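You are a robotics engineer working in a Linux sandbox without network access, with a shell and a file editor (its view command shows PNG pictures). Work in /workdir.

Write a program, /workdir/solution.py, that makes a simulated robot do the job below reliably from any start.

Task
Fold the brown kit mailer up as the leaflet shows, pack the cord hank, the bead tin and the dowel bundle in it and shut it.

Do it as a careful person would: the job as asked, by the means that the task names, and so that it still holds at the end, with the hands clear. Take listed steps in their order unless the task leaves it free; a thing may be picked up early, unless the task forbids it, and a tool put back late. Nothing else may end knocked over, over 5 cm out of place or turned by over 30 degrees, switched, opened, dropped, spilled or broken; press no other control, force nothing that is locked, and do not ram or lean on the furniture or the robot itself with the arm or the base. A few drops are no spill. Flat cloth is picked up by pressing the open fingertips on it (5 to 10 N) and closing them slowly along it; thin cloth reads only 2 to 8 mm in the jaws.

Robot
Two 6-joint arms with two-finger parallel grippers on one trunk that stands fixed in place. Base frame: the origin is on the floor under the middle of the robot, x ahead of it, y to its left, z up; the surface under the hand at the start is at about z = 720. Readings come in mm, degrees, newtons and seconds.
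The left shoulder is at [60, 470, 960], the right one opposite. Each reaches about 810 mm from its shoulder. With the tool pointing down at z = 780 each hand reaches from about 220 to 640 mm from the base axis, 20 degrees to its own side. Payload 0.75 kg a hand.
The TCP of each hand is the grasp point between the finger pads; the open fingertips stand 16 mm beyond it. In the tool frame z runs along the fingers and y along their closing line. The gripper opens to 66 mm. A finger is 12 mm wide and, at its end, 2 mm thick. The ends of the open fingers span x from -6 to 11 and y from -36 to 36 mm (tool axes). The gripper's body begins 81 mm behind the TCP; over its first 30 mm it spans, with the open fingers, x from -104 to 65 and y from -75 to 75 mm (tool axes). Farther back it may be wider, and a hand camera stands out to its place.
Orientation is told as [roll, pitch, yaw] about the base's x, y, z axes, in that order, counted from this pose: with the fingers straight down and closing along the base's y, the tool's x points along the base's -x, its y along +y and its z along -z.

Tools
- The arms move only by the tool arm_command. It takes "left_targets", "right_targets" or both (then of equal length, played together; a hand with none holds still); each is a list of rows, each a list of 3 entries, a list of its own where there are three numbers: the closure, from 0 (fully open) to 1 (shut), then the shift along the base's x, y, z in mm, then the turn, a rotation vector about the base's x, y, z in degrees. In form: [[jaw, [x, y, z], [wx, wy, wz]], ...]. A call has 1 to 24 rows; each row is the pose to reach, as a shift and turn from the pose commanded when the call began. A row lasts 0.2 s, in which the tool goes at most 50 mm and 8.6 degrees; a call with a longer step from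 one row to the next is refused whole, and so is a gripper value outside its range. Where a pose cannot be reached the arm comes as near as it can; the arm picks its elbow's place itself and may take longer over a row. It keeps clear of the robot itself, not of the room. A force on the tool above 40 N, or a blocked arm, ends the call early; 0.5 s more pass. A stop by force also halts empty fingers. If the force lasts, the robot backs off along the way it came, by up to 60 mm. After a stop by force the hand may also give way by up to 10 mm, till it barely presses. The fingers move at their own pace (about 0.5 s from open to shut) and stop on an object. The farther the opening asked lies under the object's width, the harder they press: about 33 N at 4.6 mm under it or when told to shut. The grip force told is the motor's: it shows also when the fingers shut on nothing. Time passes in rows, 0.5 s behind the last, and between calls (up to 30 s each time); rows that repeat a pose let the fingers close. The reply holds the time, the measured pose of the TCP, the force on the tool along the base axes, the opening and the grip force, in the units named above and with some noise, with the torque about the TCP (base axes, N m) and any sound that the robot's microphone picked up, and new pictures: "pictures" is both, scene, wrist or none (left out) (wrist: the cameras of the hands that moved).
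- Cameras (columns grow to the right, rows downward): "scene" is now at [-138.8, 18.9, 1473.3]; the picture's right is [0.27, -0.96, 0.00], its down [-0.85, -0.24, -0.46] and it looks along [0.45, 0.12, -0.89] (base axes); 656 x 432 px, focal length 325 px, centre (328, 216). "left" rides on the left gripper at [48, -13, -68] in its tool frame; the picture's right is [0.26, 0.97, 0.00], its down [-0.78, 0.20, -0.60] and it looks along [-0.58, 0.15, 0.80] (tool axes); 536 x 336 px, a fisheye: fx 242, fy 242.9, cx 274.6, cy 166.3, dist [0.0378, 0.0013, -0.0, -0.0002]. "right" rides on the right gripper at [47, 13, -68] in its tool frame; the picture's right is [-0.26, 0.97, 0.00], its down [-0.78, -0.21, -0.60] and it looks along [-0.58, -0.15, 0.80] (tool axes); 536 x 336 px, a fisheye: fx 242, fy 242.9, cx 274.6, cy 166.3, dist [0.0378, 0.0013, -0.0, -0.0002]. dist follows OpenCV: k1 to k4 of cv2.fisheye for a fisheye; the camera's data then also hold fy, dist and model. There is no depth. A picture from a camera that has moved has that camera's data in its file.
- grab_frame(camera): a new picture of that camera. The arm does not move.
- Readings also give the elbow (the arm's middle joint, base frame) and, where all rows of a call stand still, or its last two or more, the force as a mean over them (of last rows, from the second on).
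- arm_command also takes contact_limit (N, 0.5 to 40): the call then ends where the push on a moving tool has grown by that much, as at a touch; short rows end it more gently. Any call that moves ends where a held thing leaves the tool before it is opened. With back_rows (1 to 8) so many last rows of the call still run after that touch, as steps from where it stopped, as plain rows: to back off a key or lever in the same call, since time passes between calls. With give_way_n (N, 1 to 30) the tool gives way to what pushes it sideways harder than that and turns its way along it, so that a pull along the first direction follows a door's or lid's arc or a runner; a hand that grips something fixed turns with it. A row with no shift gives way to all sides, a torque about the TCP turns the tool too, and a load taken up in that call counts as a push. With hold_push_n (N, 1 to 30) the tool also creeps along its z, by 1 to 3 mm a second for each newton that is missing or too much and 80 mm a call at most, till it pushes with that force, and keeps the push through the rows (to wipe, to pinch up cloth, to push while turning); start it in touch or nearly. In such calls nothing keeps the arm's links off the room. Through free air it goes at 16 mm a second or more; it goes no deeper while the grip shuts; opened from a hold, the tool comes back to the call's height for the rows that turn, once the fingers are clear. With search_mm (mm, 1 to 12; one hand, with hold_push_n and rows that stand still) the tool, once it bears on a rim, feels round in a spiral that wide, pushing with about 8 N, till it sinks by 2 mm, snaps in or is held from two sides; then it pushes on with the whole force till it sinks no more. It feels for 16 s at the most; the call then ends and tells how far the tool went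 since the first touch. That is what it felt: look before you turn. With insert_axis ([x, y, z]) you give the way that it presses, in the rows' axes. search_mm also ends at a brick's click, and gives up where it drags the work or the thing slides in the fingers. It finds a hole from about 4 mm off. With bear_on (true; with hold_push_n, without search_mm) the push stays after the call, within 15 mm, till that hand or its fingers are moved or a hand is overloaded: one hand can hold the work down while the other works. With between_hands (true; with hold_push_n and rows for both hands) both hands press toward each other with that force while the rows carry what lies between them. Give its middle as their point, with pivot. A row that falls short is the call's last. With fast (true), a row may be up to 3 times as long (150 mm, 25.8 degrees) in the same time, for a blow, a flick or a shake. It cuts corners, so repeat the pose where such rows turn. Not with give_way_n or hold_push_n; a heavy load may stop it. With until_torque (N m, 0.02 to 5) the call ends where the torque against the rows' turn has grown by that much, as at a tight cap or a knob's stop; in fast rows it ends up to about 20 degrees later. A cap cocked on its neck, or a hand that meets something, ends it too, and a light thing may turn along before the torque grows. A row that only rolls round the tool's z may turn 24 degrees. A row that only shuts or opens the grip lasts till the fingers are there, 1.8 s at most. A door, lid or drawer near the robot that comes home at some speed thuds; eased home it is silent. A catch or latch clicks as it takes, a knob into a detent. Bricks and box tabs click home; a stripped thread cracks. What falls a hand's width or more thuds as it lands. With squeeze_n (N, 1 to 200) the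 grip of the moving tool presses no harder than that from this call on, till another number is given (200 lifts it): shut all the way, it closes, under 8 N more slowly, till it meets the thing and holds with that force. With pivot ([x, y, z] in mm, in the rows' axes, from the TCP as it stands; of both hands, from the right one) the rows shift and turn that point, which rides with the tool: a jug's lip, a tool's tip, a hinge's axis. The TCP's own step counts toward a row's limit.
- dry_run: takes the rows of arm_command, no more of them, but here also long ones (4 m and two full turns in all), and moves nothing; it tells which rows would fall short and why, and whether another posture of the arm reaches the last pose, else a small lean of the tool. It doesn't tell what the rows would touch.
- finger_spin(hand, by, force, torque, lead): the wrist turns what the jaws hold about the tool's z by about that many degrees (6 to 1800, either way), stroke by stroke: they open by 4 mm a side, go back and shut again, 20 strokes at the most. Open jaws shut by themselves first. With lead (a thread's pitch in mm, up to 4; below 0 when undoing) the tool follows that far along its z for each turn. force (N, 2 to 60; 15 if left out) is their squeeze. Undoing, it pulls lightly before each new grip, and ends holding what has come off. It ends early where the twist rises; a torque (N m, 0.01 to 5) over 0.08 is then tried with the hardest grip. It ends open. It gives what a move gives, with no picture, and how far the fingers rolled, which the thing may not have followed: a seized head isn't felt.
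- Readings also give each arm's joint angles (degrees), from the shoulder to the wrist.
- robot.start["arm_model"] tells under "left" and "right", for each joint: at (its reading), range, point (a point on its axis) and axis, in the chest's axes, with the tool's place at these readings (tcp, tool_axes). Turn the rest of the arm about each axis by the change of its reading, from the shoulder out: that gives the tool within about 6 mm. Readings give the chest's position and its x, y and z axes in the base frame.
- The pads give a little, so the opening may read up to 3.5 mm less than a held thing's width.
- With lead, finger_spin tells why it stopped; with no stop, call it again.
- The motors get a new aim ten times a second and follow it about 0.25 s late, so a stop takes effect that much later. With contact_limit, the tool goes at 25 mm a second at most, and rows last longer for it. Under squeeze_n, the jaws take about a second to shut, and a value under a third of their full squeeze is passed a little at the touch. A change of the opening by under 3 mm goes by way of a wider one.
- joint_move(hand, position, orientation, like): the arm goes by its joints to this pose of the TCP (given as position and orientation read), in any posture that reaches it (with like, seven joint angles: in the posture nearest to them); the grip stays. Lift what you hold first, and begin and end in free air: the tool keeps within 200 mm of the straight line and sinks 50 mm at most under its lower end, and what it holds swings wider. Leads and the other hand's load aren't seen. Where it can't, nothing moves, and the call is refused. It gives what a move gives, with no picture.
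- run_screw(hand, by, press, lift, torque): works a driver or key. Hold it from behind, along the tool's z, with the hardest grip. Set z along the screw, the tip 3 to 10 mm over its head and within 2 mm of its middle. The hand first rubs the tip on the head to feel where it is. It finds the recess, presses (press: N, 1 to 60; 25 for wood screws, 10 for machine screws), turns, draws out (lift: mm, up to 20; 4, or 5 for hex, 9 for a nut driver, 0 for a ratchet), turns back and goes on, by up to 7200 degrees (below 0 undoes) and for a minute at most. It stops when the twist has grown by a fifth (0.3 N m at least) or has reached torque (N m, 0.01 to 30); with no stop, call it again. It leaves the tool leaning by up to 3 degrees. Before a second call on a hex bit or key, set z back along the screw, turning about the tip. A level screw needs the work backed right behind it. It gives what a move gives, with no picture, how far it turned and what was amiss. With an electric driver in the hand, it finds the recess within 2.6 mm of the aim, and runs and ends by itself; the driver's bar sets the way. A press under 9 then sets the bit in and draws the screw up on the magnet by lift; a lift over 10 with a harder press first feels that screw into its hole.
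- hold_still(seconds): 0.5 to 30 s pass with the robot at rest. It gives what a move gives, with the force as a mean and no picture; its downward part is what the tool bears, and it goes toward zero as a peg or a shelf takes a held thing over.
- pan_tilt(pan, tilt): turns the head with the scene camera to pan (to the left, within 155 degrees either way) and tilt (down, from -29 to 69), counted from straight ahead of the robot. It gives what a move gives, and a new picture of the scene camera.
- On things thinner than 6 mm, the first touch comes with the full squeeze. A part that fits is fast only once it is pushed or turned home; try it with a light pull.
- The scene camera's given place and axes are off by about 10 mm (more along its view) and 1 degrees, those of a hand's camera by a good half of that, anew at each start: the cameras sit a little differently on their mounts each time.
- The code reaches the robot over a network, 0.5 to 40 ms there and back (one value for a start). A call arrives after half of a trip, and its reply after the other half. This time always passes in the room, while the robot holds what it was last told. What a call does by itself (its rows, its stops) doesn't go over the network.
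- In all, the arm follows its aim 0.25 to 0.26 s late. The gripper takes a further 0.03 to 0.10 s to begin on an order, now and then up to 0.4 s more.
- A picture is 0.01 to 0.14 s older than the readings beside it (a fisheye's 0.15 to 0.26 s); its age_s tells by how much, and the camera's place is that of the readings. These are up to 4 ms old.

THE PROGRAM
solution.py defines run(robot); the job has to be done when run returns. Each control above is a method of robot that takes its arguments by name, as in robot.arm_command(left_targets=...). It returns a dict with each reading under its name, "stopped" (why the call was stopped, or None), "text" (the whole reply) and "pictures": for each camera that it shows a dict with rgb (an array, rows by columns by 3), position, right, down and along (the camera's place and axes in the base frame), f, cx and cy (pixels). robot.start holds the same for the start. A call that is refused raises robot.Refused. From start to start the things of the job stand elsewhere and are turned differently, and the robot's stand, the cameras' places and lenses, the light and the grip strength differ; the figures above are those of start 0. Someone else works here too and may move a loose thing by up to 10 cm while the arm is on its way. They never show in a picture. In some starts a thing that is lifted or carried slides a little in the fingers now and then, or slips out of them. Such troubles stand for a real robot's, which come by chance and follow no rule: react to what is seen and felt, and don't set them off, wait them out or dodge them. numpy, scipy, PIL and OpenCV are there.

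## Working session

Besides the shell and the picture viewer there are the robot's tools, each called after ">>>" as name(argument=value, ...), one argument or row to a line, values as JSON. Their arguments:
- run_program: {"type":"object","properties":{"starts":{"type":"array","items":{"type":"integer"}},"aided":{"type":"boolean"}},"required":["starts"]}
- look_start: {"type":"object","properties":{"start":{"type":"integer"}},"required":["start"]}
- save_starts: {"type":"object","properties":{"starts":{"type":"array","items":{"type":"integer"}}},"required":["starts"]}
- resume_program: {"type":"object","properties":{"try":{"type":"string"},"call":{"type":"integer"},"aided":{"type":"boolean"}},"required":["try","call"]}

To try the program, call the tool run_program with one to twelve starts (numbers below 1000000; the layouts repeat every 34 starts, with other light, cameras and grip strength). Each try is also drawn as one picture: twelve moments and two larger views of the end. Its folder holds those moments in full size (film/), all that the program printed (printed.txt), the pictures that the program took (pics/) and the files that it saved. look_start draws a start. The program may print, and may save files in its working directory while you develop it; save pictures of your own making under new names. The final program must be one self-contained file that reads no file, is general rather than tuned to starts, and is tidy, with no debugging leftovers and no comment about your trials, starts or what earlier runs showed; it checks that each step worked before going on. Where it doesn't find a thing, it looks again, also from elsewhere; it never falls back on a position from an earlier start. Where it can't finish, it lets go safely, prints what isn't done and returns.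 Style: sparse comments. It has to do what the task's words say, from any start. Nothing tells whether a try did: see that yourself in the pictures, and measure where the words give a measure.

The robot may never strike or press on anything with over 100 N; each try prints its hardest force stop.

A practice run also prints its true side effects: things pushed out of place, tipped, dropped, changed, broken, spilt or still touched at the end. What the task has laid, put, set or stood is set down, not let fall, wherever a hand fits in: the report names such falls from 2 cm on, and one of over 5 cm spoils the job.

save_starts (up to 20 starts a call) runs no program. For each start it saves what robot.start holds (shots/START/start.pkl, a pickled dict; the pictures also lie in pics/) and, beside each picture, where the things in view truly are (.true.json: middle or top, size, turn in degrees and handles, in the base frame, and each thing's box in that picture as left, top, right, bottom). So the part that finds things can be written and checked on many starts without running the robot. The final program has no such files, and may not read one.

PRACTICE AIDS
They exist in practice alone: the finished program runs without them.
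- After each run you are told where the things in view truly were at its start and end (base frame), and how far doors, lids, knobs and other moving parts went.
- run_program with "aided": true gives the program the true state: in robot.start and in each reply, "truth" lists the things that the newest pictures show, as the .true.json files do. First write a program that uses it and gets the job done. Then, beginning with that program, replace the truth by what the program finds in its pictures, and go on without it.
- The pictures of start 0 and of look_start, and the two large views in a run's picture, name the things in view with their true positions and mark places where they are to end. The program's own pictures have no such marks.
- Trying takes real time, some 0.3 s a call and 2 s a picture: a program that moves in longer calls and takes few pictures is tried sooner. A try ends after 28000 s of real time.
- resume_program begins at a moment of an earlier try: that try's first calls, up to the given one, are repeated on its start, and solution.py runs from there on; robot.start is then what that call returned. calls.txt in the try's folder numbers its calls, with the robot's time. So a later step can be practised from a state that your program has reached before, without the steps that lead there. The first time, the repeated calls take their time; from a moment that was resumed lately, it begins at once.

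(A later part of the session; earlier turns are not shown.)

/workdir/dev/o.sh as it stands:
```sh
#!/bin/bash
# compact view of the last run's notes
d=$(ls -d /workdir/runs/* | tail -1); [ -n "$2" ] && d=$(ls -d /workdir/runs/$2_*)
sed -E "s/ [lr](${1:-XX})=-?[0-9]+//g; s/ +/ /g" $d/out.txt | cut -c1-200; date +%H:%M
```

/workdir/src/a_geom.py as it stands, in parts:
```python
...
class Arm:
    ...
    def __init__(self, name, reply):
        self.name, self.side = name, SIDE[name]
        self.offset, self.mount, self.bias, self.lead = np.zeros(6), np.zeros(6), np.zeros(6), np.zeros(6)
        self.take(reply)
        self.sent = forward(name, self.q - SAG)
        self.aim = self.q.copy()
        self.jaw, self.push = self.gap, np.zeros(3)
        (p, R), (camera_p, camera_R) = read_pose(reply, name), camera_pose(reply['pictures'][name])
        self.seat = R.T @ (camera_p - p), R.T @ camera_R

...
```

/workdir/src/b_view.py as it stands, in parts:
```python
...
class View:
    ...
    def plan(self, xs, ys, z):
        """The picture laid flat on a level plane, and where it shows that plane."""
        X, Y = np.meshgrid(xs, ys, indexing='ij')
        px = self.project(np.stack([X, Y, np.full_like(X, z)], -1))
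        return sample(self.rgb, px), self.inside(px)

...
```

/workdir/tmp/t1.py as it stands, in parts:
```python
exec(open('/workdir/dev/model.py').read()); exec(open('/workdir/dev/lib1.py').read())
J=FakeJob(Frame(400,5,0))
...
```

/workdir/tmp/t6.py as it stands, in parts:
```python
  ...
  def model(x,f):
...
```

View /workdir/runs/062_start14/film.png

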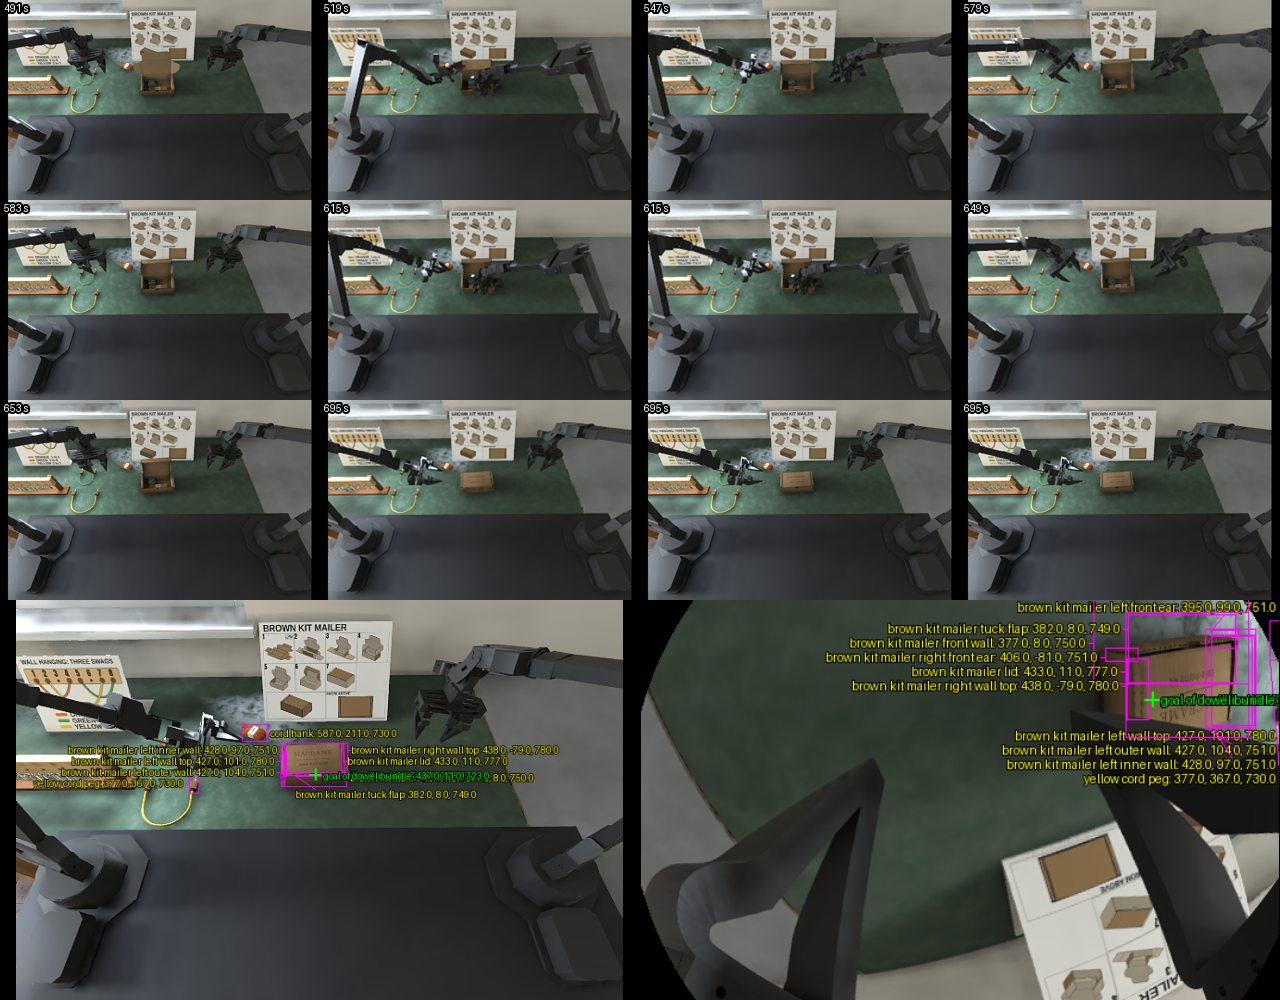

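```bash
cd /workdir; ls shots/0 shots/0/pics; cat > tmp/lay.py <<'E'
import json,glob,pickle
import numpy as np
for s in range(34):
    T={}
    for f in glob.glob(f'/workdir/shots/{s}/pics/*.true.json'):
        d=json.load(open(f)); d=d if isinstance(d,list) else d.get('things',d)
        for t in d: T[t['name']]=t
    m=T.get('brown kit mailer'); o='%2d'%s
    if m: o+=' M %4d %4d %4d'%(m['centre'][0],m['centre'][1],m['yaw']+90)
    for n in T:
        if 'mailer' not in n or 'leaflet' in n: 
            t=T[n]; c=t.get('centre') or t.get('top'); o+=' | %s %d %d %d'%(''.join(w[0] for w in n.split()),c[0],c[1],t.get('yaw',0))
    print(o)
E
python3 tmp/lay.py
```

```text
shots/0:
pics
start.pkl

shots/0/pics:
000_left.json
000_left.png
000_left.true.json
000_right.json
000_right.png
000_right.true.json
000_scene.json
000_scene.png
000_scene.true.json
 0 M  267   48   -1 | ch 363 245 143 | bt 518 270 -143 | db 355 -247 6 | ycp 327 367 -90
 1 M  379   -1   32 | ch 491 312 -153 | bt 321 296 -82 | db 547 -303 34
 2 M  353  -34   14 | ch 417 266 -65 | bt 543 184 -7 | db 525 -220 12
 3 M  308   97   12 | ch 514 314 -18 | bt 319 347 48 | db 378 -204 -136 | gcp 492 468 -90 | ycp 327 417 -90
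 4 M  348   -2    8 | ch 635 168 73 | bt 604 278 96 | db 568 -299 166 | ycp 427 317 -90 | ysc 339 385 0
 5 M  306   39   -2 | ch 303 325 0 | bt 531 259 -143 | db 461 -281 -86 | ycp 377 417 -90
 6 M  314  -36  -19 | ch 506 164 173 | bt 449 292 12 | db 495 -322 64
 7 M  307  -37   10 | ch 456 221 -76 | bt 360 311 70 | db 448 -257 89
 8 M  310  -10   -9 | ch 454 370 -153 | bt 410 267 68 | db 435 -277 140
 9 M  326   46    5 | ch 383 362 -64 | bt 496 369 176 | db 532 -147 -83 | ycp 377 603 -90 | ysc 289 535 0 | gcp 542 518 -90 | gsc 472 560 0
10 M  303   36  -12 | ch 494 154 1 | bt 533 232 42 | db 499 -254 -25
11 M  282  123   -8 | ch 538 281 -85 | bt 443 304 -135 | db 408 -199 103 | ycp 327 417 -90 | gcp 492 468 -90 | gsc 422 510 0
12 M  351   23   -9 | ch 561 195 16 | bt 461 411 26 | db 554 -204 -41
13 M  331    7  -31 | ch 517 220 -129 | bt 418 315 -31 | db 399 -301 177
14 M  343   16   -1 | ch 587 211 -115 | bt 462 215 17 | db 479 -205 -31
15 M  263 -130  -18 | ch 404 172 -134 | bt 480 22 38 | db 415 -389 65
16 M  279  -84  -17 | ch 479 55 -109 | bt 431 168 2 | db 482 -342 -110
17 M  271    4   23 | ch 519 240 97 | bt 332 283 139 | db 396 -259 68 | gcp 492 418 -90 | ycp 327 367 -90 | gsc 422 460 0
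18 M  298  -60   16 | ch 483 176 139 | bt 374 189 -100 | db 495 -381 143
19 M  298   55  -26 | ch 529 265 -61 | bt 440 331 -54 | db 344 -212 89
20 M  282 -105  -11 | ch 315 170 141 | bt 495 84 176 | db 436 -321 153 | ycp 327 267 -90
21 M  315  -25  -10 | ch 464 184 1 | bt 563 276 22 | db 330 -298 -32 | ycp 327 367 -90
22 M  255   64   -8 | ch 516 271 108 | bt 438 381 69 | db 486 -170 23
23 M  282  138  -12 | ch 528 389 69 | bt 433 296 -180 | db 438 -190 140 | ycp 327 467 -90
24 M  319  -47   -7 | ch 490 165 -179 | bt 565 242 -82 | db 395 -361 -21
25 M  284 -128   22 | ch 343 106 11 | bt 357 203 9 | db 443 -347 -121
26 M  314  117  -19 | ch 503 351 -163 | bt 530 276 162 | db 463 -222 103 | ycp 377 467 -90 | ysc 289 535 0
27 M  324   98    1 | ch 582 289 117 | bt 391 367 -117 | db 530 -124 70
28 M  326   22   35 | ch 483 303 -61 | bt 403 270 175 | db 526 -211 -119 | gcp 492 468 -90 | ycp 327 417 -90
29 M  320   11  -30 | ch 424 289 -149 | bt 257 243 -170 | db 370 -285 78
30 M  300  156  -33 | ch 501 425 30 | bt 509 316 -41 | db 479 -193 166 | ycp 327 603 -90 | gcp 492 602 -90 | gsc 422 560 0 | ysc 239 535 0
31 M  348   32   15 | ch 410 279 98 | bt 482 324 -30 | db 538 -269 158
32 M  333  -71   29 | ch 580 199 -103 | bt 309 169 80 | db 518 -376 -107 | ycp 377 267 -90
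33 M  244  111   12 | ch 540 274 102 | bt 416 349 -45 | db 434 -171 -32 | ycp 327 553 -90 | gcp 492 552 -90 | gsc 422 510 0 | ysc 239 485 0
```

```bash
cd /workdir; cat > tmp/mont.py <<'E'
import sys; exec(open('/workdir/dev/model.py').read())
ims=[]
for s in range(34):
    st=pickle.load(open(f'/workdir/shots/{s}/start.pkl','rb')); v=View(st['pictures']['scene'])
    rgb,seen=v.plan(np.arange(850,100,-4.),np.arange(620,-520,-4.),722); im=np.uint8(rgb*seen[...,None])[:,:,::-1].copy()
    for x in (200,400,600,800): cv2.line(im,(0,int((850-x)/4)),(6,int((850-x)/4)),(0,255,255))
    cv2.circle(im,(155,int((850-400)/4)),2,(0,0,255),-1)
    cv2.putText(im,str(s),(8,180),0,.5,(0,255,255),1); ims.append(im)
ims.append(ims[0]*0)
cv2.imwrite('/workdir/tmp/m.png',np.vstack([np.hstack(ims[i:i+5]) for i in range(0,35,5)]))
E
python3 tmp/mont.py
```

```text
(no output)
```

View /workdir/tmp/m.png

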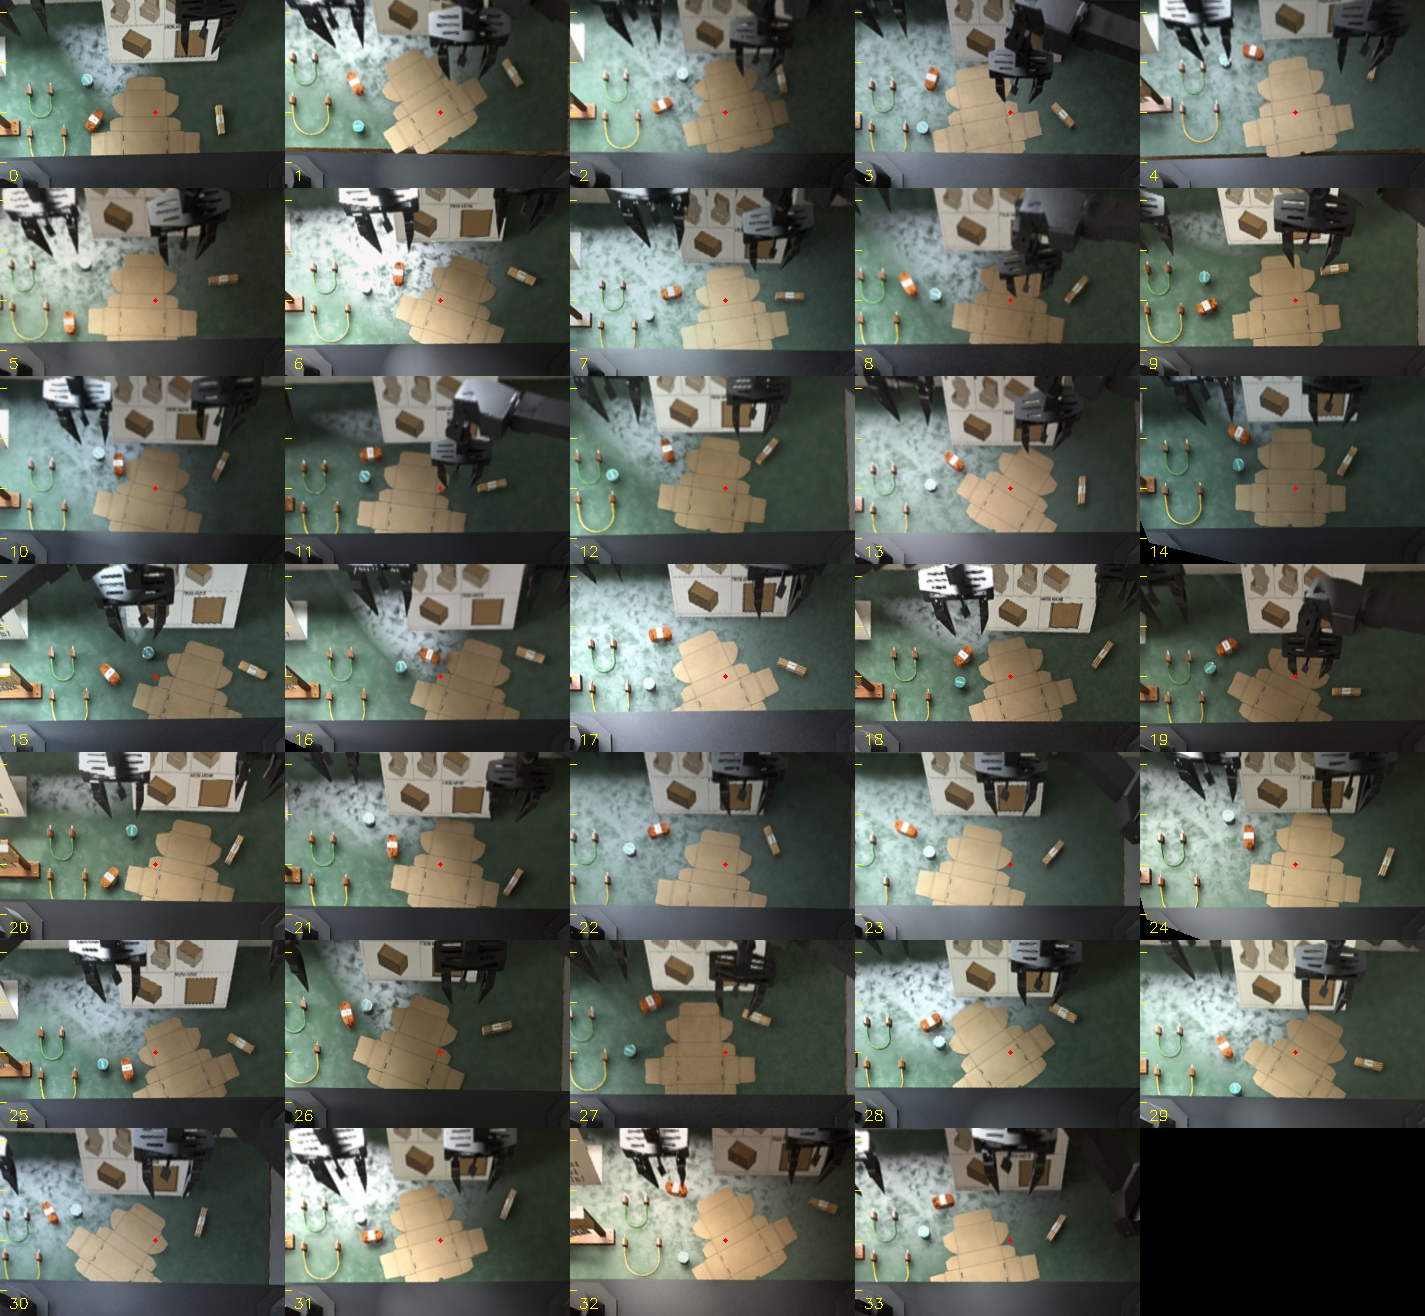

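```bash
cd /workdir; cat dev/x10.py; for r in runs/0[23]*; do echo $r $(grep -c . $r/out.txt) $(grep -o 'checkpoint [a-z0-9]*' $r/out.txt | cut -d' ' -f2| tr '\n' ' '); done | tail -18; dev/o.sh XX 024 | grep -v "down\|angle" | cut -c1-150
```

```text
def main(J):
    H=J.hands; h='right'; P=J.pose; hinge=vec(-54,40,0); u=vec(-1,0,0)
    lift(J,'left',(0,0,15)); hold(J,'left',(-6,24),42,3,-180,f=21,high=18,brace=(-5,0))
    def where():
        p=tip(J,h,u)-hinge; return p@u,p[2]
    for pitch,f,jaw in ((6,8,56),(6,5,56),(16,8,30),(16,5,30),(6,11,56)):
        L=58
        def F(r,z,push=np.zeros(3)): return J.pose(h,hinge+r*u+z*UP,0,pitch,-90,jaw=jaw,push=push,finger=u)
        H.go(h,F(L+15,30),F(L+14,7),free=True)
        H.go(h,F(L+13,3),F(L+13,0),F(L+13,0,-4*UP),step=4); r0,z0=where()
        H.go(h,F(L+8,z0,-4*UP-3*u),F(L,z0,-4*UP-4*u),F(L,z0,-4*UP-f*u),step=4); L,z=where(); note('pitch',pitch,'f',f,'  edge %.1f %.1f from %.1f %.1f'%(L,z,r0,z0)); z0=z
        def G(a,t):
            r,n=u*cos(a)+UP*sin(a),UP*cos(a)-u*sin(a)
            return F(L*cos(a),z0+L*sin(a),-f*r+t*n)
        for a,t in ((0,0),(3,2),(6,2.5),(9,2.5),(12,2.5),(15,2.5),(15,2.5),(15,2.5),(15,2.5)):
            if not H.go(h,G(a,t)): break
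            r,z=where(); b=atan2(z-z0,r); d=np.hypot(r,z-z0)-L; w=angles(J).get('F',0)
            note('   %d %.1f: tip %.1f wall %.1f slip %.1f r %.1f y %.1f'%(a,t,b,w,b-w,d,tip(J,h,u)[1]),H[h].force)
            if d<-5: break
        r,z=where(); H.go(h,F(r,z),F(r+3,z+20))
runs/022_start14 44
runs/023_start14 51
runs/024_start14 25 wing back
runs/025_start14 14
runs/026_start14 24 front0 front
runs/027_start14 28
runs/028_start14 4
runs/029_start14 26 front
runs/030_start14 4
runs/031_start14 17 behind front
runs/032_start14 6
runs/033_start14 44
runs/034_start14 5
runs/035_start14 19 front
runs/036_start14 30 behind front
runs/037_start14 30 behind front
runs/038_start14 18 ears
runs/039_start14 13 side0
 15 hold box [343 16 722] -1 0 L[165. 39.5 1.9][ 7 -5 15] R[ 148.6 -141.1 68.1][-9 -8 1] 
 edge 52.1 1.6
 19 arc18 box [344 16 722] -1 0 L[165.2 39.8 1.8][ 5 -1 16] R[ 178.5 -104.7 16.1][ 2 -9 -4] rW=14
 20 arc31 box [343 16 722] -1 0 L[165.2 39.9 1.8][ 4 -2 17] R[ 178.5 -101.6 25. ][ -5 -14 2] rW=24
 21 arc41 box [343 16 722] -1 0 L[165.1 39.9 1.8][ 3 -1 15] R[178. -91.8 38.9][-10 -18 5] rW=44
 23 pried box [343 16 722] -1 0 L[163.4 51.8 47. ][12 -9 -7] R[ 176.1 -106.4 38.2][17 13 -4] rW=18
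 27 hold box [343 16 721] -1 0 L[-10.2 49.2 4.9][-6 6 24] R[ 177.7 -123.3 59.7][-2 -1 4] rW=18
 29 beside box [343 16 721] -1 0 L[-10.1 49.1 4.8][-5 8 26] R[ 176. -118.9 26.1][-8 -5 5] rW=18
== checkpoint wing call 29 clock 47.7
 30 under box [343 16 721] -1 0 L[-10. 49.1 4.9][-5 8 27] R[177.4 -94.6 23.3][-10 -6 4] rW=20
 31 b20 box [344 16 721] -1 0 L[-9.9 49.1 4.8][-6 8 26] R[160.9 -79.7 46.6][13 4 -9] B=6 Lid=3 rW=43
 32 b45 box [344 16 721] -1 0 L[-9.8 49. 4.8][-6 7 26] R[127.3 -86.3 87.7][13 4 -9] B=28 Lid=9 rW=42
 33 b90 box [344 16 721] -1 0 L[-9.7 49. 4.8][-5 7 26] R[ 40.7 -96.7 121.3][10 2 -4] B=74 Lid=9 rW=35
 35 back box [344 16 721] -1 0 L[-9.6 48.8 4.8][-5 6 26] R[111.1 -77.7 102.2][-8 -5 3] B=48 Lid=3 rW=22
 38 hold box [338 19 722] -2 0 L[ -5.2 154.9 2.6][-2 2 24] R[112.1 -77.2 101.9][-7 -3 3] B=45 Lid=2 rW=22
 39 b95 box [338 19 722] -2 0 L[ -5.2 155.1 2.5][-4 2 26] R[ 23.4 -91.4 121.4][ 9 6 -5] Lid=5 lFE=1 rW=22
 40 b125 box [338 19 721] -2 0 L[ -5.2 155. 2.5][-4 2 24] R[-33.5 -96.2 94.7][ 2 -1 4] lFE=1 rW=22
 41 b152 box [338 19 721] -2 0 L[ -5.1 155. 2.5][-5 3 26] R[ -62.2 -103.5 47.8][2 1 7] lBE=-2 lFE=1 rBE=-2 rW=26
 42 dwelt box [338 19 721] -2 0 L[ -5.2 154.9 2.5][-4 3 26] R[ -64.1 -104.4 45.9][2 1 5] lBE=-8 rBE=-8 rW=26
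 43 back box [338 19 722] -2 0 L[ -5.2 154.9 2.5][-4 4 26] R[ 51.3 -85.1 122.2][-6 -4 2] B=81 Lid=1 lBE=-1 rBE=-1 rW=21
 45 free box [338 19 722] -2 0 L[ -5.5 194.2 62.7][ 6 -4 -7] R[ 51. -153.9 193.2][ 7 5 -5] Lid=1 lBE=-1 rBE=-1 rW=21
== checkpoint back call 45 clock 86.4
20:46
```

```bash
cd /workdir; dev/o.sh XX 037 | grep -v "down\|angle"| cut -c1-150; dev/o.sh XX 038 | cut -c1-170; dev/o.sh XX 039 | grep -v "down\|angle" | cut -c1-170 | head -20
```

```text
 61 hold box [393 11 721] -1 0 L[-21.1 18.3 3.8][-6 7 23] R[ -75.3 -130.8 69.8][ 6 7 -4] B=80 Lid=1 lBE=-1 rBE=-1 rT=1 rW=21
 edge 48.7 -0.0 from 60.8 0.2
 65 arc18 box [393 11 721] -1 0 L[-21.1 18.2 3.7][-3 6 22] R[ -77.3 -109.1 16. ][ 0 -8 -6] B=80 Lid=1 lBE=-1 rBE=-1 rFE=16 rT=1
 66 arc33 box [393 11 721] -1 0 L[-21.1 18.3 3.7][-3 6 21] R[ -77.3 -104.5 27.3][ 0 -8 -3] B=80 Lid=1 lBE=-1 rBE=-1 rFE=30 rT=1 rW=21
 67 arc48 box [393 11 721] -1 0 L[-21. 18.4 3.7][-4 4 21] R[-77.1 -96.2 39. ][-1 -8 0] B=80 Lid=1 lBE=-1 rBE=-1 rFE=46 rT=1 rW=21
 68 pried box [393 11 721] -1 0 L[-21.1 18.3 3.7][-4 5 22] R[ -73. -109. 45.][ 5 8 -5] B=80 Lid=1 lBE=-1 rBE=-1 rFE=18 rT=1 rW=21
 70 beside box [393 11 721] -1 0 L[-21. 18.2 3.7][-3 5 21] R[ -87.2 -134.8 16.3][-3 -3 5] B=80 Lid=1 lBE=-1 rBE=-1 rFE=18 rT=1
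 72 pinched box [393 11 721] -1 0 L[-21. 18.2 3.7][-3 4 21] R[ -87.7 -105.1 16.7][ 0 -1 1] B=80 Lid=1 lBE=-1 rBE=-1 rFE=42 rT=1
2.2 16.0
 73 b22 box [393 11 721] -1 0 L[-21. 18.1 3.8][-2 4 21] R[ -81.7 -105.8 24.6][ 5 6 -16] B=80 F=14 Lid=1 lBE=-1 rBE=-1 rFE=41 rT=1
 [ -80.3 -107.1 27. ]
 74 b50 box [393 11 721] -1 0 L[-20.8 18. 3.8][-3 3 20] R[ -69.3 -107.8 32.4][-4 0 -9] B=80 F=36 Lid=1 lBE=-1 rBE=-1 rFE=39 rT=1 rW=21
 [ -66.9 -108.6 35. ]
 75 b80 box [394 11 721] 0 0 L[-20.6 18.3 4.2][-2 2 19] R[ -49.1 -112.6 33.5][-10 -3 0] B=80 F=71 Lid=1 lBE=-1 rBE=-1 rFE=32 rT=1 rW=21
 [ -50.7 -109.9 36.5]
 77 out box [394 12 721] 0 0 L[-20.1 18.2 4.1][-1 2 20] R[ -79. -145. 57.1][ 3 3 -8] B=80 F=38 Lid=1 lBE=-1 rBE=-1 rFE=20 rT=1
 80 hold box [394 12 721] 0 0 L[ 14.5 120.7 2.9][ 3 -4 16] R[ -79.7 -145.3 58.1][ 3 4 -7] B=80 F=38 lBE=-1 rBE=-1 rFE=20 rT=1
 81 behind box [394 12 721] 0 0 L[ 14.5 120.9 2.8][ 2 -4 15] R[-107.4 43. 24.8][ -5 -10 4] B=80 F=38 Lid=1 lBE=-1 rBE=-1 rFE=20 rT=1
== checkpoint behind call 81 clock 157.4
 82 b85 box [395 15 721] 0 0 L[ 16.5 123.6 2.7][ 1 0 18] R[-58.1 47.1 49.1][-6 -2 2] B=79 F=92 Lid=1 lBE=-1 rBE=-1 rFE=20 rW=21
 83 b130 box [395 15 723] 0 1 L[ 16.5 123.7 2.7][ 1 0 18] R[-28.7 47.1 36.8][-8 -8 6] B=79 F=130 Lid=1 lBE=-1 lO=1 rBE=-1 rFE=5 rO=-3 rW=21
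 84 b150 box [396 15 721] 0 0 L[ 16.8 124. 2.6][ 2 -2 18] R[-23.6 48.9 30.4][-14 -17 17] B=79 F=139 Lid=1 lBE=-1 lFE=-5 rBE=-1 rFE=-2 rW=21
 85 b158 box [396 16 721] 0 0 L[ 17.1 124.5 2.5][ 2 0 18] R[-21.8 50.7 28.6][-15 -18 21] B=79 F=142 Lid=1 lBE=-1 lFE=-9 rBE=-1 rFE=-9 rW=21
 86 dwelt box [396 16 721] 0 0 L[ 17. 124.4 2.6][ 2 0 19] R[-18.9 50.8 24.8][-10 -10 15] B=79 F=149 Lid=1 lBE=-1 lFE=-30 rBE=-1 rFE=-31 rW=21
 87 back box [396 16 721] 0 0 L[ 16.9 124.4 2.7][ 0 1 20] R[-71.8 43.3 37.8][ 6 12 -6] B=79 F=88 Lid=1 lBE=-1 lFE=-13 rBE=-1 rFE=-7 rW=21
 89 free box [396 16 722] 0 0 L[ 11.4 141.7 50.8][ 6 -4 -8] R[-70.9 44. 83. ][ 2 2 -6] B=79 F=88 Lid=1 lBE=-1 lFE=-13 rFE=-7 rW=21
== checkpoint front call 89 clock 175.2
20:46
 cheat [400.4 11.7 -0.6] [404.4 16.7 0.4]
 92 hold box [396 16 722] 0 0 L[ 0. 164.3 2.1][-5 4 21] R[ 60.1 -204.2 65.5][ 7 1 -7] lBE=-1 lFE=-13 rBE=-1 rFE=-7 rI=1 rT=1 rW=21
 94 ear90 box [394 16 722] -1 0 L[ -0.1 164.2 2. ][-3 3 19] R[ 17.6 -90. 26.4][-6 -6 5] B=91 F=88 lBE=-1 lFE=-13 lI=1 rBE=96 rFE=-7 rI=1 rT=1 rW=21
 96 ear145 box [394 16 722] -1 0 L[ 0. 164.2 2. ][-4 3 19] R[ 34. -64.1 26. ][-4 -5 5] B=75 F=88 Lid=1 lBE=-1 lFE=-13 lI=1 rBE=150 rFE=-7 rT=1 rW=21
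 97 out box [394 16 722] -1 0 L[ 0. 164.1 2. ][-4 3 19] R[ 15. -169.8 44.2][ 7 3 -8] lBE=-1 lFE=-13 lI=1 rBE=85 rFE=-7 rI=1 rT=1 rW=21
 99 ear90 box [394 16 722] 0 0 L[ 0. 164.1 2. ][-3 3 19] R[-20.4 -93.3 25.3][-5 -5 5] B=74 F=89 lBE=-1 lFE=-13 lI=1 rBE=85 rFE=89 rI=1 rT=1 rW=21
101 ear145 box [394 16 722] -1 0 L[ 0.1 164.1 2. ][-3 3 19] R[-35. -62.1 25. ][-1 -1 3] B=74 F=79 lBE=-1 lFE=-13 lI=1 rBE=85 rFE=146 rI=1 rT=1 rW=21
102 out box [394 16 722] -1 0 L[ 0.1 164.1 2. ][-3 3 19] R[ -14.7 -171.6 43.1][ 7 4 -8] lBE=-1 lFE=-13 lI=1 rBE=85 rFE=83 rI=1 rT=1 rW=21
 cheat [404.4 16.7 0.4] [402.4 16.7 -0.6]
106 hold box [394 16 722] -1 0 L[ 61.8 201.4 69.8][ 1 -1 4] R[ -0.6 -164.3 3. ][-4 -5 23] lBE=-1 lFE=-13 lI=1 rBE=85 rFE=83 rW=21
108 ear90 box [394 16 722] 0 0 L[17.6 91.1 23.5][-3 4 4] R[ -0.7 -164.3 3. ][-3 -2 19] B=87 F=79 lBE=93 lFE=-13 lI=1 rBE=85 rFE=83 rI=1
110 ear145 box [394 16 722] 0 0 L[33.3 63.3 25.1][-4 5 5] R[ -0.6 -164.3 3. ][-3 -3 19] B=75 F=79 lBE=149 lFE=-13 rBE=85 rFE=83 rI=1 rT=-1
111 out box [394 16 722] 0 0 L[ 15. 168.4 43.4][ 6 -2 -8] R[ -0.6 -164.3 3. ][-4 -4 20] lBE=84 lFE=-13 lI=1 rBE=85 rFE=83 rI=1 rT=-1 rW=21
113 ear90 box [399 10 722] 0 0 L[-21.8 84. 28. ][-5 5 4] R[ 4.6 -170. 2.8][-3 -6 21] B=75 F=78 lBE=84 lFE=94 lI=1 rBE=85 rFE=82 rI=1 rT=-1
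115 ear145 box [399 10 721] 0 0 L[-36.8 53. 28.1][ 3 -1 0] R[ 4.6 -169.9 2.8][-4 -6 21] B=75 F=76 lBE=84 lFE=154 lI=1 rBE=85 rFE=82 rI=1 rT=-1 rW=21
116 out box [399 10 722] 0 0 L[-15. 165.1 45.1][ 6 -3 -8] R[ 4.7 -169.9 2.8][-2 -6 21] lBE=84 lFE=88 lI=1 rBE=85 rFE=82 rI=1 rT=-1 rW=21
117 done box [398 11 722] 0 0 L[-15.5 165.3 45.6][ 5 -4 -10] R[ 1. -191.4 50.9][ 7 4 -7] lBE=84 lFE=88 lI=1 rBE=85 rFE=82 rW=21
== checkpoint ears call 117 clock 226.9
20:46
 cheat [402.4 16.7 -0.6] [406.4 11.7 0.4]
120 hold box [398 11 722] 0 0 L[ 0.1 164.2 2.1][-7 5 22] R[ 22.7 -191.2 69. ][-5 -2 4] lBE=84 lFE=88 lI=1 rBE=85 rFE=82 rW=21
122 nudged box [392 10 722] -3 0 L[ -0.2 163.3 2.2][-5 3 20] R[ 53.3 -79.3 32.3][11 3 -8] B=92 lBE=84 lFE=88 lI=1 lT=-1 rBE=85 rFE=82 rW=21
125 nudged box [408 10 722] 2 0 L[ 1.4 163.6 2.2][-3 2 17] R[-48.3 -82.3 36.5][-8 -5 5] F=93 lBE=84 lFE=88 lI=1 lT=-1 rBE=85 rFE=82
 edge 63.2 -0.5 from 70.3 -0.9
132 arc18 box [407 10 722] 2 0 L[ 1.6 163.8 2.1][-3 3 20] R[ -0.5 -188.1 20.7][ 5 -6 -4] lBE=84 lFE=88 lI=1 lT=-1 rBE=85 rFE=82 rI=9 rT=8 rW=21
133 arc34 box [408 10 722] 2 0 L[ 1.6 163.8 2.1][-3 3 19] R[ -15.9 -158.5 37.8][ 0 1 -6] lBE=84 lFE=88 lI=1 lT=-1 rBE=85 rFE=82 rI=-1 rO=1 rW=21
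135 pried box [408 10 722] 2 0 L[ 1. 191.3 113.2][ 7 -5 -6] R[ 0.6 -194.6 43.7][ 8 5 -6] lBE=84 lI=1 lT=-1 rBE=85 rFE=82 rI=-1 rW=21
141 hold box [408 10 721] 2 0 L[-7.2 29.1 3.9][-3 4 24] R[ 1.1 -236.2 70.3][ 5 2 -5] B=81 F=88 Lid=1 lBE=84 lFE=88 lT=-1 rBE=85 rFE=82 rI=-1
142 beside box [408 10 721] 2 0 L[-7.2 29.1 3.8][-2 4 25] R[ 0.2 -214.3 8.5][-5 -2 4] B=81 F=88 Lid=1 lBE=84 lFE=88 lT=-1 rFE=82 rI=-1
== checkpoint side0 call 142 clock 279.1
20:46
```

```bash
cd /workdir; dev/o.sh XX 025 | cut -c1-150; grep -n "drag(" runs/025*/solution.py | tail -2; sed -n '/^def main/,$p' runs/025*/solution.py | head -8;  dev/o.sh 'BE|FE|W' 054 | grep -v "down\|angle" | cut -c1-150
```

```text
 cheat [351.4 16.7 -0.6] [346.4 19.7 -1.6]
Traceback (most recent call last):
 File "solution.py", line 643, in run
 try: main(J)
 ~~~~^^^
 File "solution.py", line 700, in main
 H.go(h,P(h,(0,190,120),25,0,-180),free=True)
 ~~~~^^^^^^^^^^^^^^^^^^^^^^^^^^^^^^^^^^^^^^^^
 File "solution.py", line 225, in go
 return self.move({hand: waypoints}, **options)
 ~~~~~~~~~^^^^^^^^^^^^^^^^^^^^^^^^^^^^^^
 File "solution.py", line 195, in move
 raise Trouble("a place is out of the %s hand's reach" % arm.name)
<run_path>.Trouble: a place is out of the right hand's reach

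20:46
683:def drag(J,goal,at=(0,150),f=9,att=(25,0,-180)):
701:    drag(J,Frame(403,10,0)); cheat(J)
def main(J):
    H=J.hands; h='right'; P=J.pose; cheat(J)
    H.go(h,P(h,(0,190,120),25,0,-180),free=True)
    drag(J,Frame(403,10,0)); cheat(J)
    H.move({'left':[P('left',(-10,130,90),35,5,-180),P('left',(-10,60,50),40,5,-180)],h:[P(h,(-40,130,80),15,0,-135,30),P(h,(-119,58,40),0,6,-90,56,finger=(-1,0,0))]},free=True)
    hold(J,'left',(-10,45),40,5,-180,f=18)
    checkpoint(J,'front0')
    a=pry(J,h,(-54,58),(-1,0),57,(0,6,-90),95)
 cheat [421.4 10.7 2.4] [420.4 7.7 2.4]
197 hold box [412 7 721] 2 0 L[ -0.6 213.1 74.3][-7 6 1] R[ -0.7 -36. 3.5][ 5 6 18] B=84 F=84 lI=1 lT=-1 rI=91 rO=90 rT=88
 slid 64.8 -0.6 [-12.6 14.4 18.5]
 edge 60.1 -0.4 [10.3 -3.5 -6.3]
206 arc18 box [412 7 721] 2 0 L[ -8. 184.1 19. ][ 0 9 -6] R[ -0.9 -36.3 3.4][ 3 3 19] B=84 F=84 lI=8 lT=8 rI=91 rO=90 rT=88
207 arc34 box [412 7 721] 2 0 L[ -7.7 177.8 33. ][-2 10 -4] R[ -0.8 -36.4 3.4][ 2 3 19] B=84 F=84 lI=17 lT=15 rI=91 rO=90 rT=88
208 arc49 box [412 6 721] 2 0 L[ -7.5 168.8 44.9][-2 9 0] R[ -1. -36.3 3.4][ 2 3 18] B=84 F=84 lI=34 lT=13 rI=91 rO=90 rT=88
209 arc63 box [412 6 721] 2 0 L[ -7.5 152.9 55.3][-6 12 10] R[ -1. -36.3 3.4][ 3 4 19] B=84 F=84 lI=61 lT=7 rI=91 rO=90 rT=88
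212 b97 box [412 6 721] 1 0 L[ 3.7 88. 74.5][-4 5 8] R[ -0.7 -37.1 3.3][ 1 2 19] F=84 lI=45 lO=87 lT=8 rI=91 rO=90 rT=88
213 more box [412 6 721] 1 0 L[ 3.4 84.6 74.5][-4 5 7] R[ -0.7 -37.1 3.3][ 1 0 19] F=84 lI=42 lO=90 lT=7 rI=91 rO=90 rT=88
214 press box [412 6 721] 1 0 L[ 3.3 80.7 68.8][-3 2 11] R[ -0.7 -37.1 3.3][ 1 1 18] F=84 lI=62 lO=90 lT=19 rI=91 rO=90 rT=88
215 press box [412 6 721] 1 0 L[ 3. 81.1 63.1][-2 2 16] R[ -0.7 -37.1 3.3][ 2 1 18] F=84 lI=51 lO=86 lT=56 rI=91 rO=90 rT=88
216 press box [412 6 721] 1 0 L[ 3. 82.3 60.1][-2 1 26] R[ -0.6 -37.1 3.3][ 2 2 17] F=84 lI=25 lO=84 lT=85 rI=91 rO=90 rT=88
217 press box [412 6 721] 1 0 L[ 3. 82.4 60. ][-2 1 30] R[ -0.6 -37.1 3.3][ 2 1 18] F=84 lI=24 lO=84 lT=85 rI=91 rO=90 rT=88
218 pressed box [412 6 721] 1 0 L[ 3. 82.4 59.9][-2 1 30] R[ -0.6 -37.1 3.2][ 1 1 18] F=84 lI=22 lO=84 lT=86 rI=91 rO=90 rT=88
219 off box [412 6 721] 1 0 L[ 2.8 156.2 79.8][ 7 -3 -8] R[ -0.8 -37.1 3.3][ 1 0 19] B=84 F=84 lI=34 lO=47 lT=48 rI=91 rO=90 rT=88
221 up box [412 6 721] 1 0 L[-6.1 77.1 64.4][-5 6 4] R[ -0.8 -37.1 3.3][ 1 1 18] B=84 F=84 lI=34 lO=85 lT=48 rI=91 rO=90 rT=88
222 rolled box [411 6 721] 2 0 L[-14.5 88.1 33.9][-2 3 -1] R[ -1.4 -36.4 3.4][ 0 1 18] B=84 F=84 lI=101 lO=89 lT=72 rI=91 rO=90 rT=88
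 gap 12.2 9.5
224 shut box [410 7 721] 3 0 L[-16.4 89.7 35.4][-2 -1 -3] R[ -2.1 -35.6 3.6][ 1 1 18] B=84 F=84 lI=110 lO=90 lT=70 rI=91 rO=90 rT=88
 gap 8.3 22.4
 !! 225 ['heard: click, click']
225 drawn box [410 7 721] 3 0 L[-15.1 89.1 18.6][-11 12 36] R[ -1.8 -35.7 3.3][ 2 1 17] B=84 F=84 lI=100 lO=90 lT=81 rI=91 rO=90 rT=88
 gap 8.6 22.7
227 open box [410 7 721] 3 0 L[-12.2 94.8 73.1][ 3 -2 -6] R[ -2.1 -35.7 3.6][ 0 0 19] B=84 F=84 lI=99 lO=90 lT=80 rI=91 rO=90 rT=88
 gap 26.6 0.1
229 top box [410 7 721] 3 0 L[-9.4 93.8 61.1][ 1 -1 38] R[ -1.8 -35.7 3.4][ 1 2 17] B=84 F=84 lI=99 lO=90 lT=80 rI=91 rO=90 rT=88
 gap 0.0 19.2
231 done box [410 6 721] 3 0 L[-10.2 92.3 81.7][ 1 -1 -5] R[ 3.7 -47.1 92.9][ 9 8 -5] lI=99 lO=90 lT=80 rI=91 rO=90 rT=88
== checkpoint box call 234 clock 418.3
20:46
```

```bash
cd /workdir; ls runs/*/s_*.png | awk -F/ '{print $2"/"$3}' | tr '\n' ' '; ls runs/008*/pics | head -30; dev/o.sh XX 008 | head -20; ls runs | head -12
```

```text
008_start14/s_021_edge_right.png 008_start14/s_022_edge_left.png 008_start14/s_032_end_right.png 009_start14/s_021_edgeA_right.png 009_start14/s_031_arcA_right.png 012_start14/s_021_in_right.png 012_start14/s_037_end_right.png 040_start14/s_159_up_scene.png 041_start14/s_177_up_scene.png 041_start14/s_178_up_right.png 045_start14/s_177_up_scene.png 046_start14/s_194_up_scene.png 047_start14/s_176_up_scene.png 048_start14/s_178_up_scene.png 052_start14/s_230_box_scene.png 054_start14/s_234_box_scene.png 055_start14/s_242_box_scene.png 056_start14/s_242_box_scene.png 057_start14/s_282_packed_scene.png 057_start14/s_337_flaps_scene.png 058_start14/s_336_flaps_scene.png 059_start14/s_324_flaps_scene.png 060_start14/s_338_flaps_scene.png 000_left.json
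000_left.png
000_right.json
000_right.png
000_scene.json
000_scene.png
002_scene.json
002_scene.png
003_left.json
003_left.png
003_right.json
003_right.png
004_left.json
004_left.png
004_right.json
004_right.png
005_left.json
005_left.png
005_right.json
005_right.png
007_left.json
007_left.png
007_right.json
007_right.png
008_left.json
008_left.png
008_right.json
008_right.png
009_left.json
009_left.png
calibrated [351.4 16.7 -0.6] [0.8 0.6 0.8 0.5 1.4 1. 0.9 1.1 1.2 1.3 0.8 0.8] [(array([-2.4, 0.3, -0.6, 3.1, 1.4, 1.8]), array([ 0.2, -0.6, -0.6, -6.1, 3.4, 8.9])), (array([ 0. , 0.5, -0.4, -1.1, -1.1
 8 cal box [343 16 721] -1 0 L[ -3.5 117.5 111.4][-8 6 1] R[ 0. -110.3 100.2][-7 -8 1] 
 12 ready box [343 16 721] -1 0 L[ 1.2 138.5 101.6][ 5 -3 -3] R[ -0.9 -139.3 100.5][ 8 5 -4] 
== checkpoint cal call 12 clock 23.4
 13 hover box [343 16 721] -1 0 L[-10.8 -7.9 14.1][-3 5 5] R[ -1.1 -139.1 100.5][ 6 3 -3] 
 14 hold box [344 15 721] -1 0 L[ -8.2 -10.7 3.9][-4 5 22] R[ -1.2 -139.2 100.6][ 6 4 -3] 
== checkpoint hold call 14 clock 26.3
 15 above box [344 15 721] -1 0 L[ -8.2 -10.8 3.9][-3 5 21] R[ -76.8 -147.1 8.2][-2 -3 6] 
 16 down box [344 15 721] -1 0 L[ -8.1 -10.8 3.9][-3 4 20] R[ -77. -146.9 1.5][-4 -4 9] 
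 17 push143 box [344 15 721] -1 0 L[ -8.2 -10.7 3.8][-2 5 20] R[ -75. -144.7 1.5][ -7 -14 18] 
 18 push139 box [344 15 721] -1 0 L[ -8.1 -10.7 3.8][-2 4 20] R[ -73.5 -142.3 1.4][ -9 -15 17] 
 19 push139 box [344 15 721] -1 0 L[ -8.2 -10.7 3.8][-2 4 22] R[ -72.7 -140.6 1.4][ -5 -10 10] 
 20 push139 box [344 15 721] -1 0 L[ -8.1 -10.7 3.8][-2 4 21] R[ -72.6 -139.1 1.5][ -6 -13 10] 
 23 lift box [344 15 721] -1 0 L[ -8.2 -10.8 3.8][-3 4 22] R[ -72.8 -139.4 2.4][ 4 -2 -10] rFE=1
 24 lift box [344 15 721] -1 0 L[ -8.2 -10.8 3.8][-3 5 22] R[ -72.8 -138.8 7. ][ 4 -1 -10] rFE=6
 25 lift box [344 15 721] -1 0 L[ -8.2 -10.8 3.8][-2 4 21] R[ -74.1 -138.4 10.5][ 3 0 -9] rFE=9
 26 lift box [344 15 721] -1 0 L[ -8.2 -10.8 3.8][-2 5 21] R[ -75.4 -124.7 18.1][-1 -2 -8] 
 27 lift box [344 15 721] -1 0 L[ -8.2 -10.8 3.8][-3 4 20] R[ -76.1 -111. 21.4][-1 -2 -7] 
 28 lift box [344 15 721] -1 0 L[ -8.2 -10.8 3.8][-2 4 21] R[-75. -95.6 25.5][-3 -5 3] 
 29 lift box [344 15 721] -1 0 L[ -8.1 -10.8 3.9][-2 4 20] R[-75.4 -88.8 24.9][-3 -6 3] 
003_start4
004_start4
004_start8
005_start8
006_start14
007_start14
008_start14
009_start14
010_start14
011_start14
012_start14
013_start14
```

```bash
cd /workdir; python3 -c "
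import cv2,numpy as np
a=[cv2.imread(f) for f in ('runs/041_start14/s_178_up_right.png','runs/008_start14/pics/005_left.png','runs/008_start14/pics/007_right.png','runs/008_start14/pics/008_left.png')]
cv2.imwrite('tmp/m.png',np.vstack([np.hstack(a[:2]),np.hstack(a[2:])]))"
```

```text
(no output)
```

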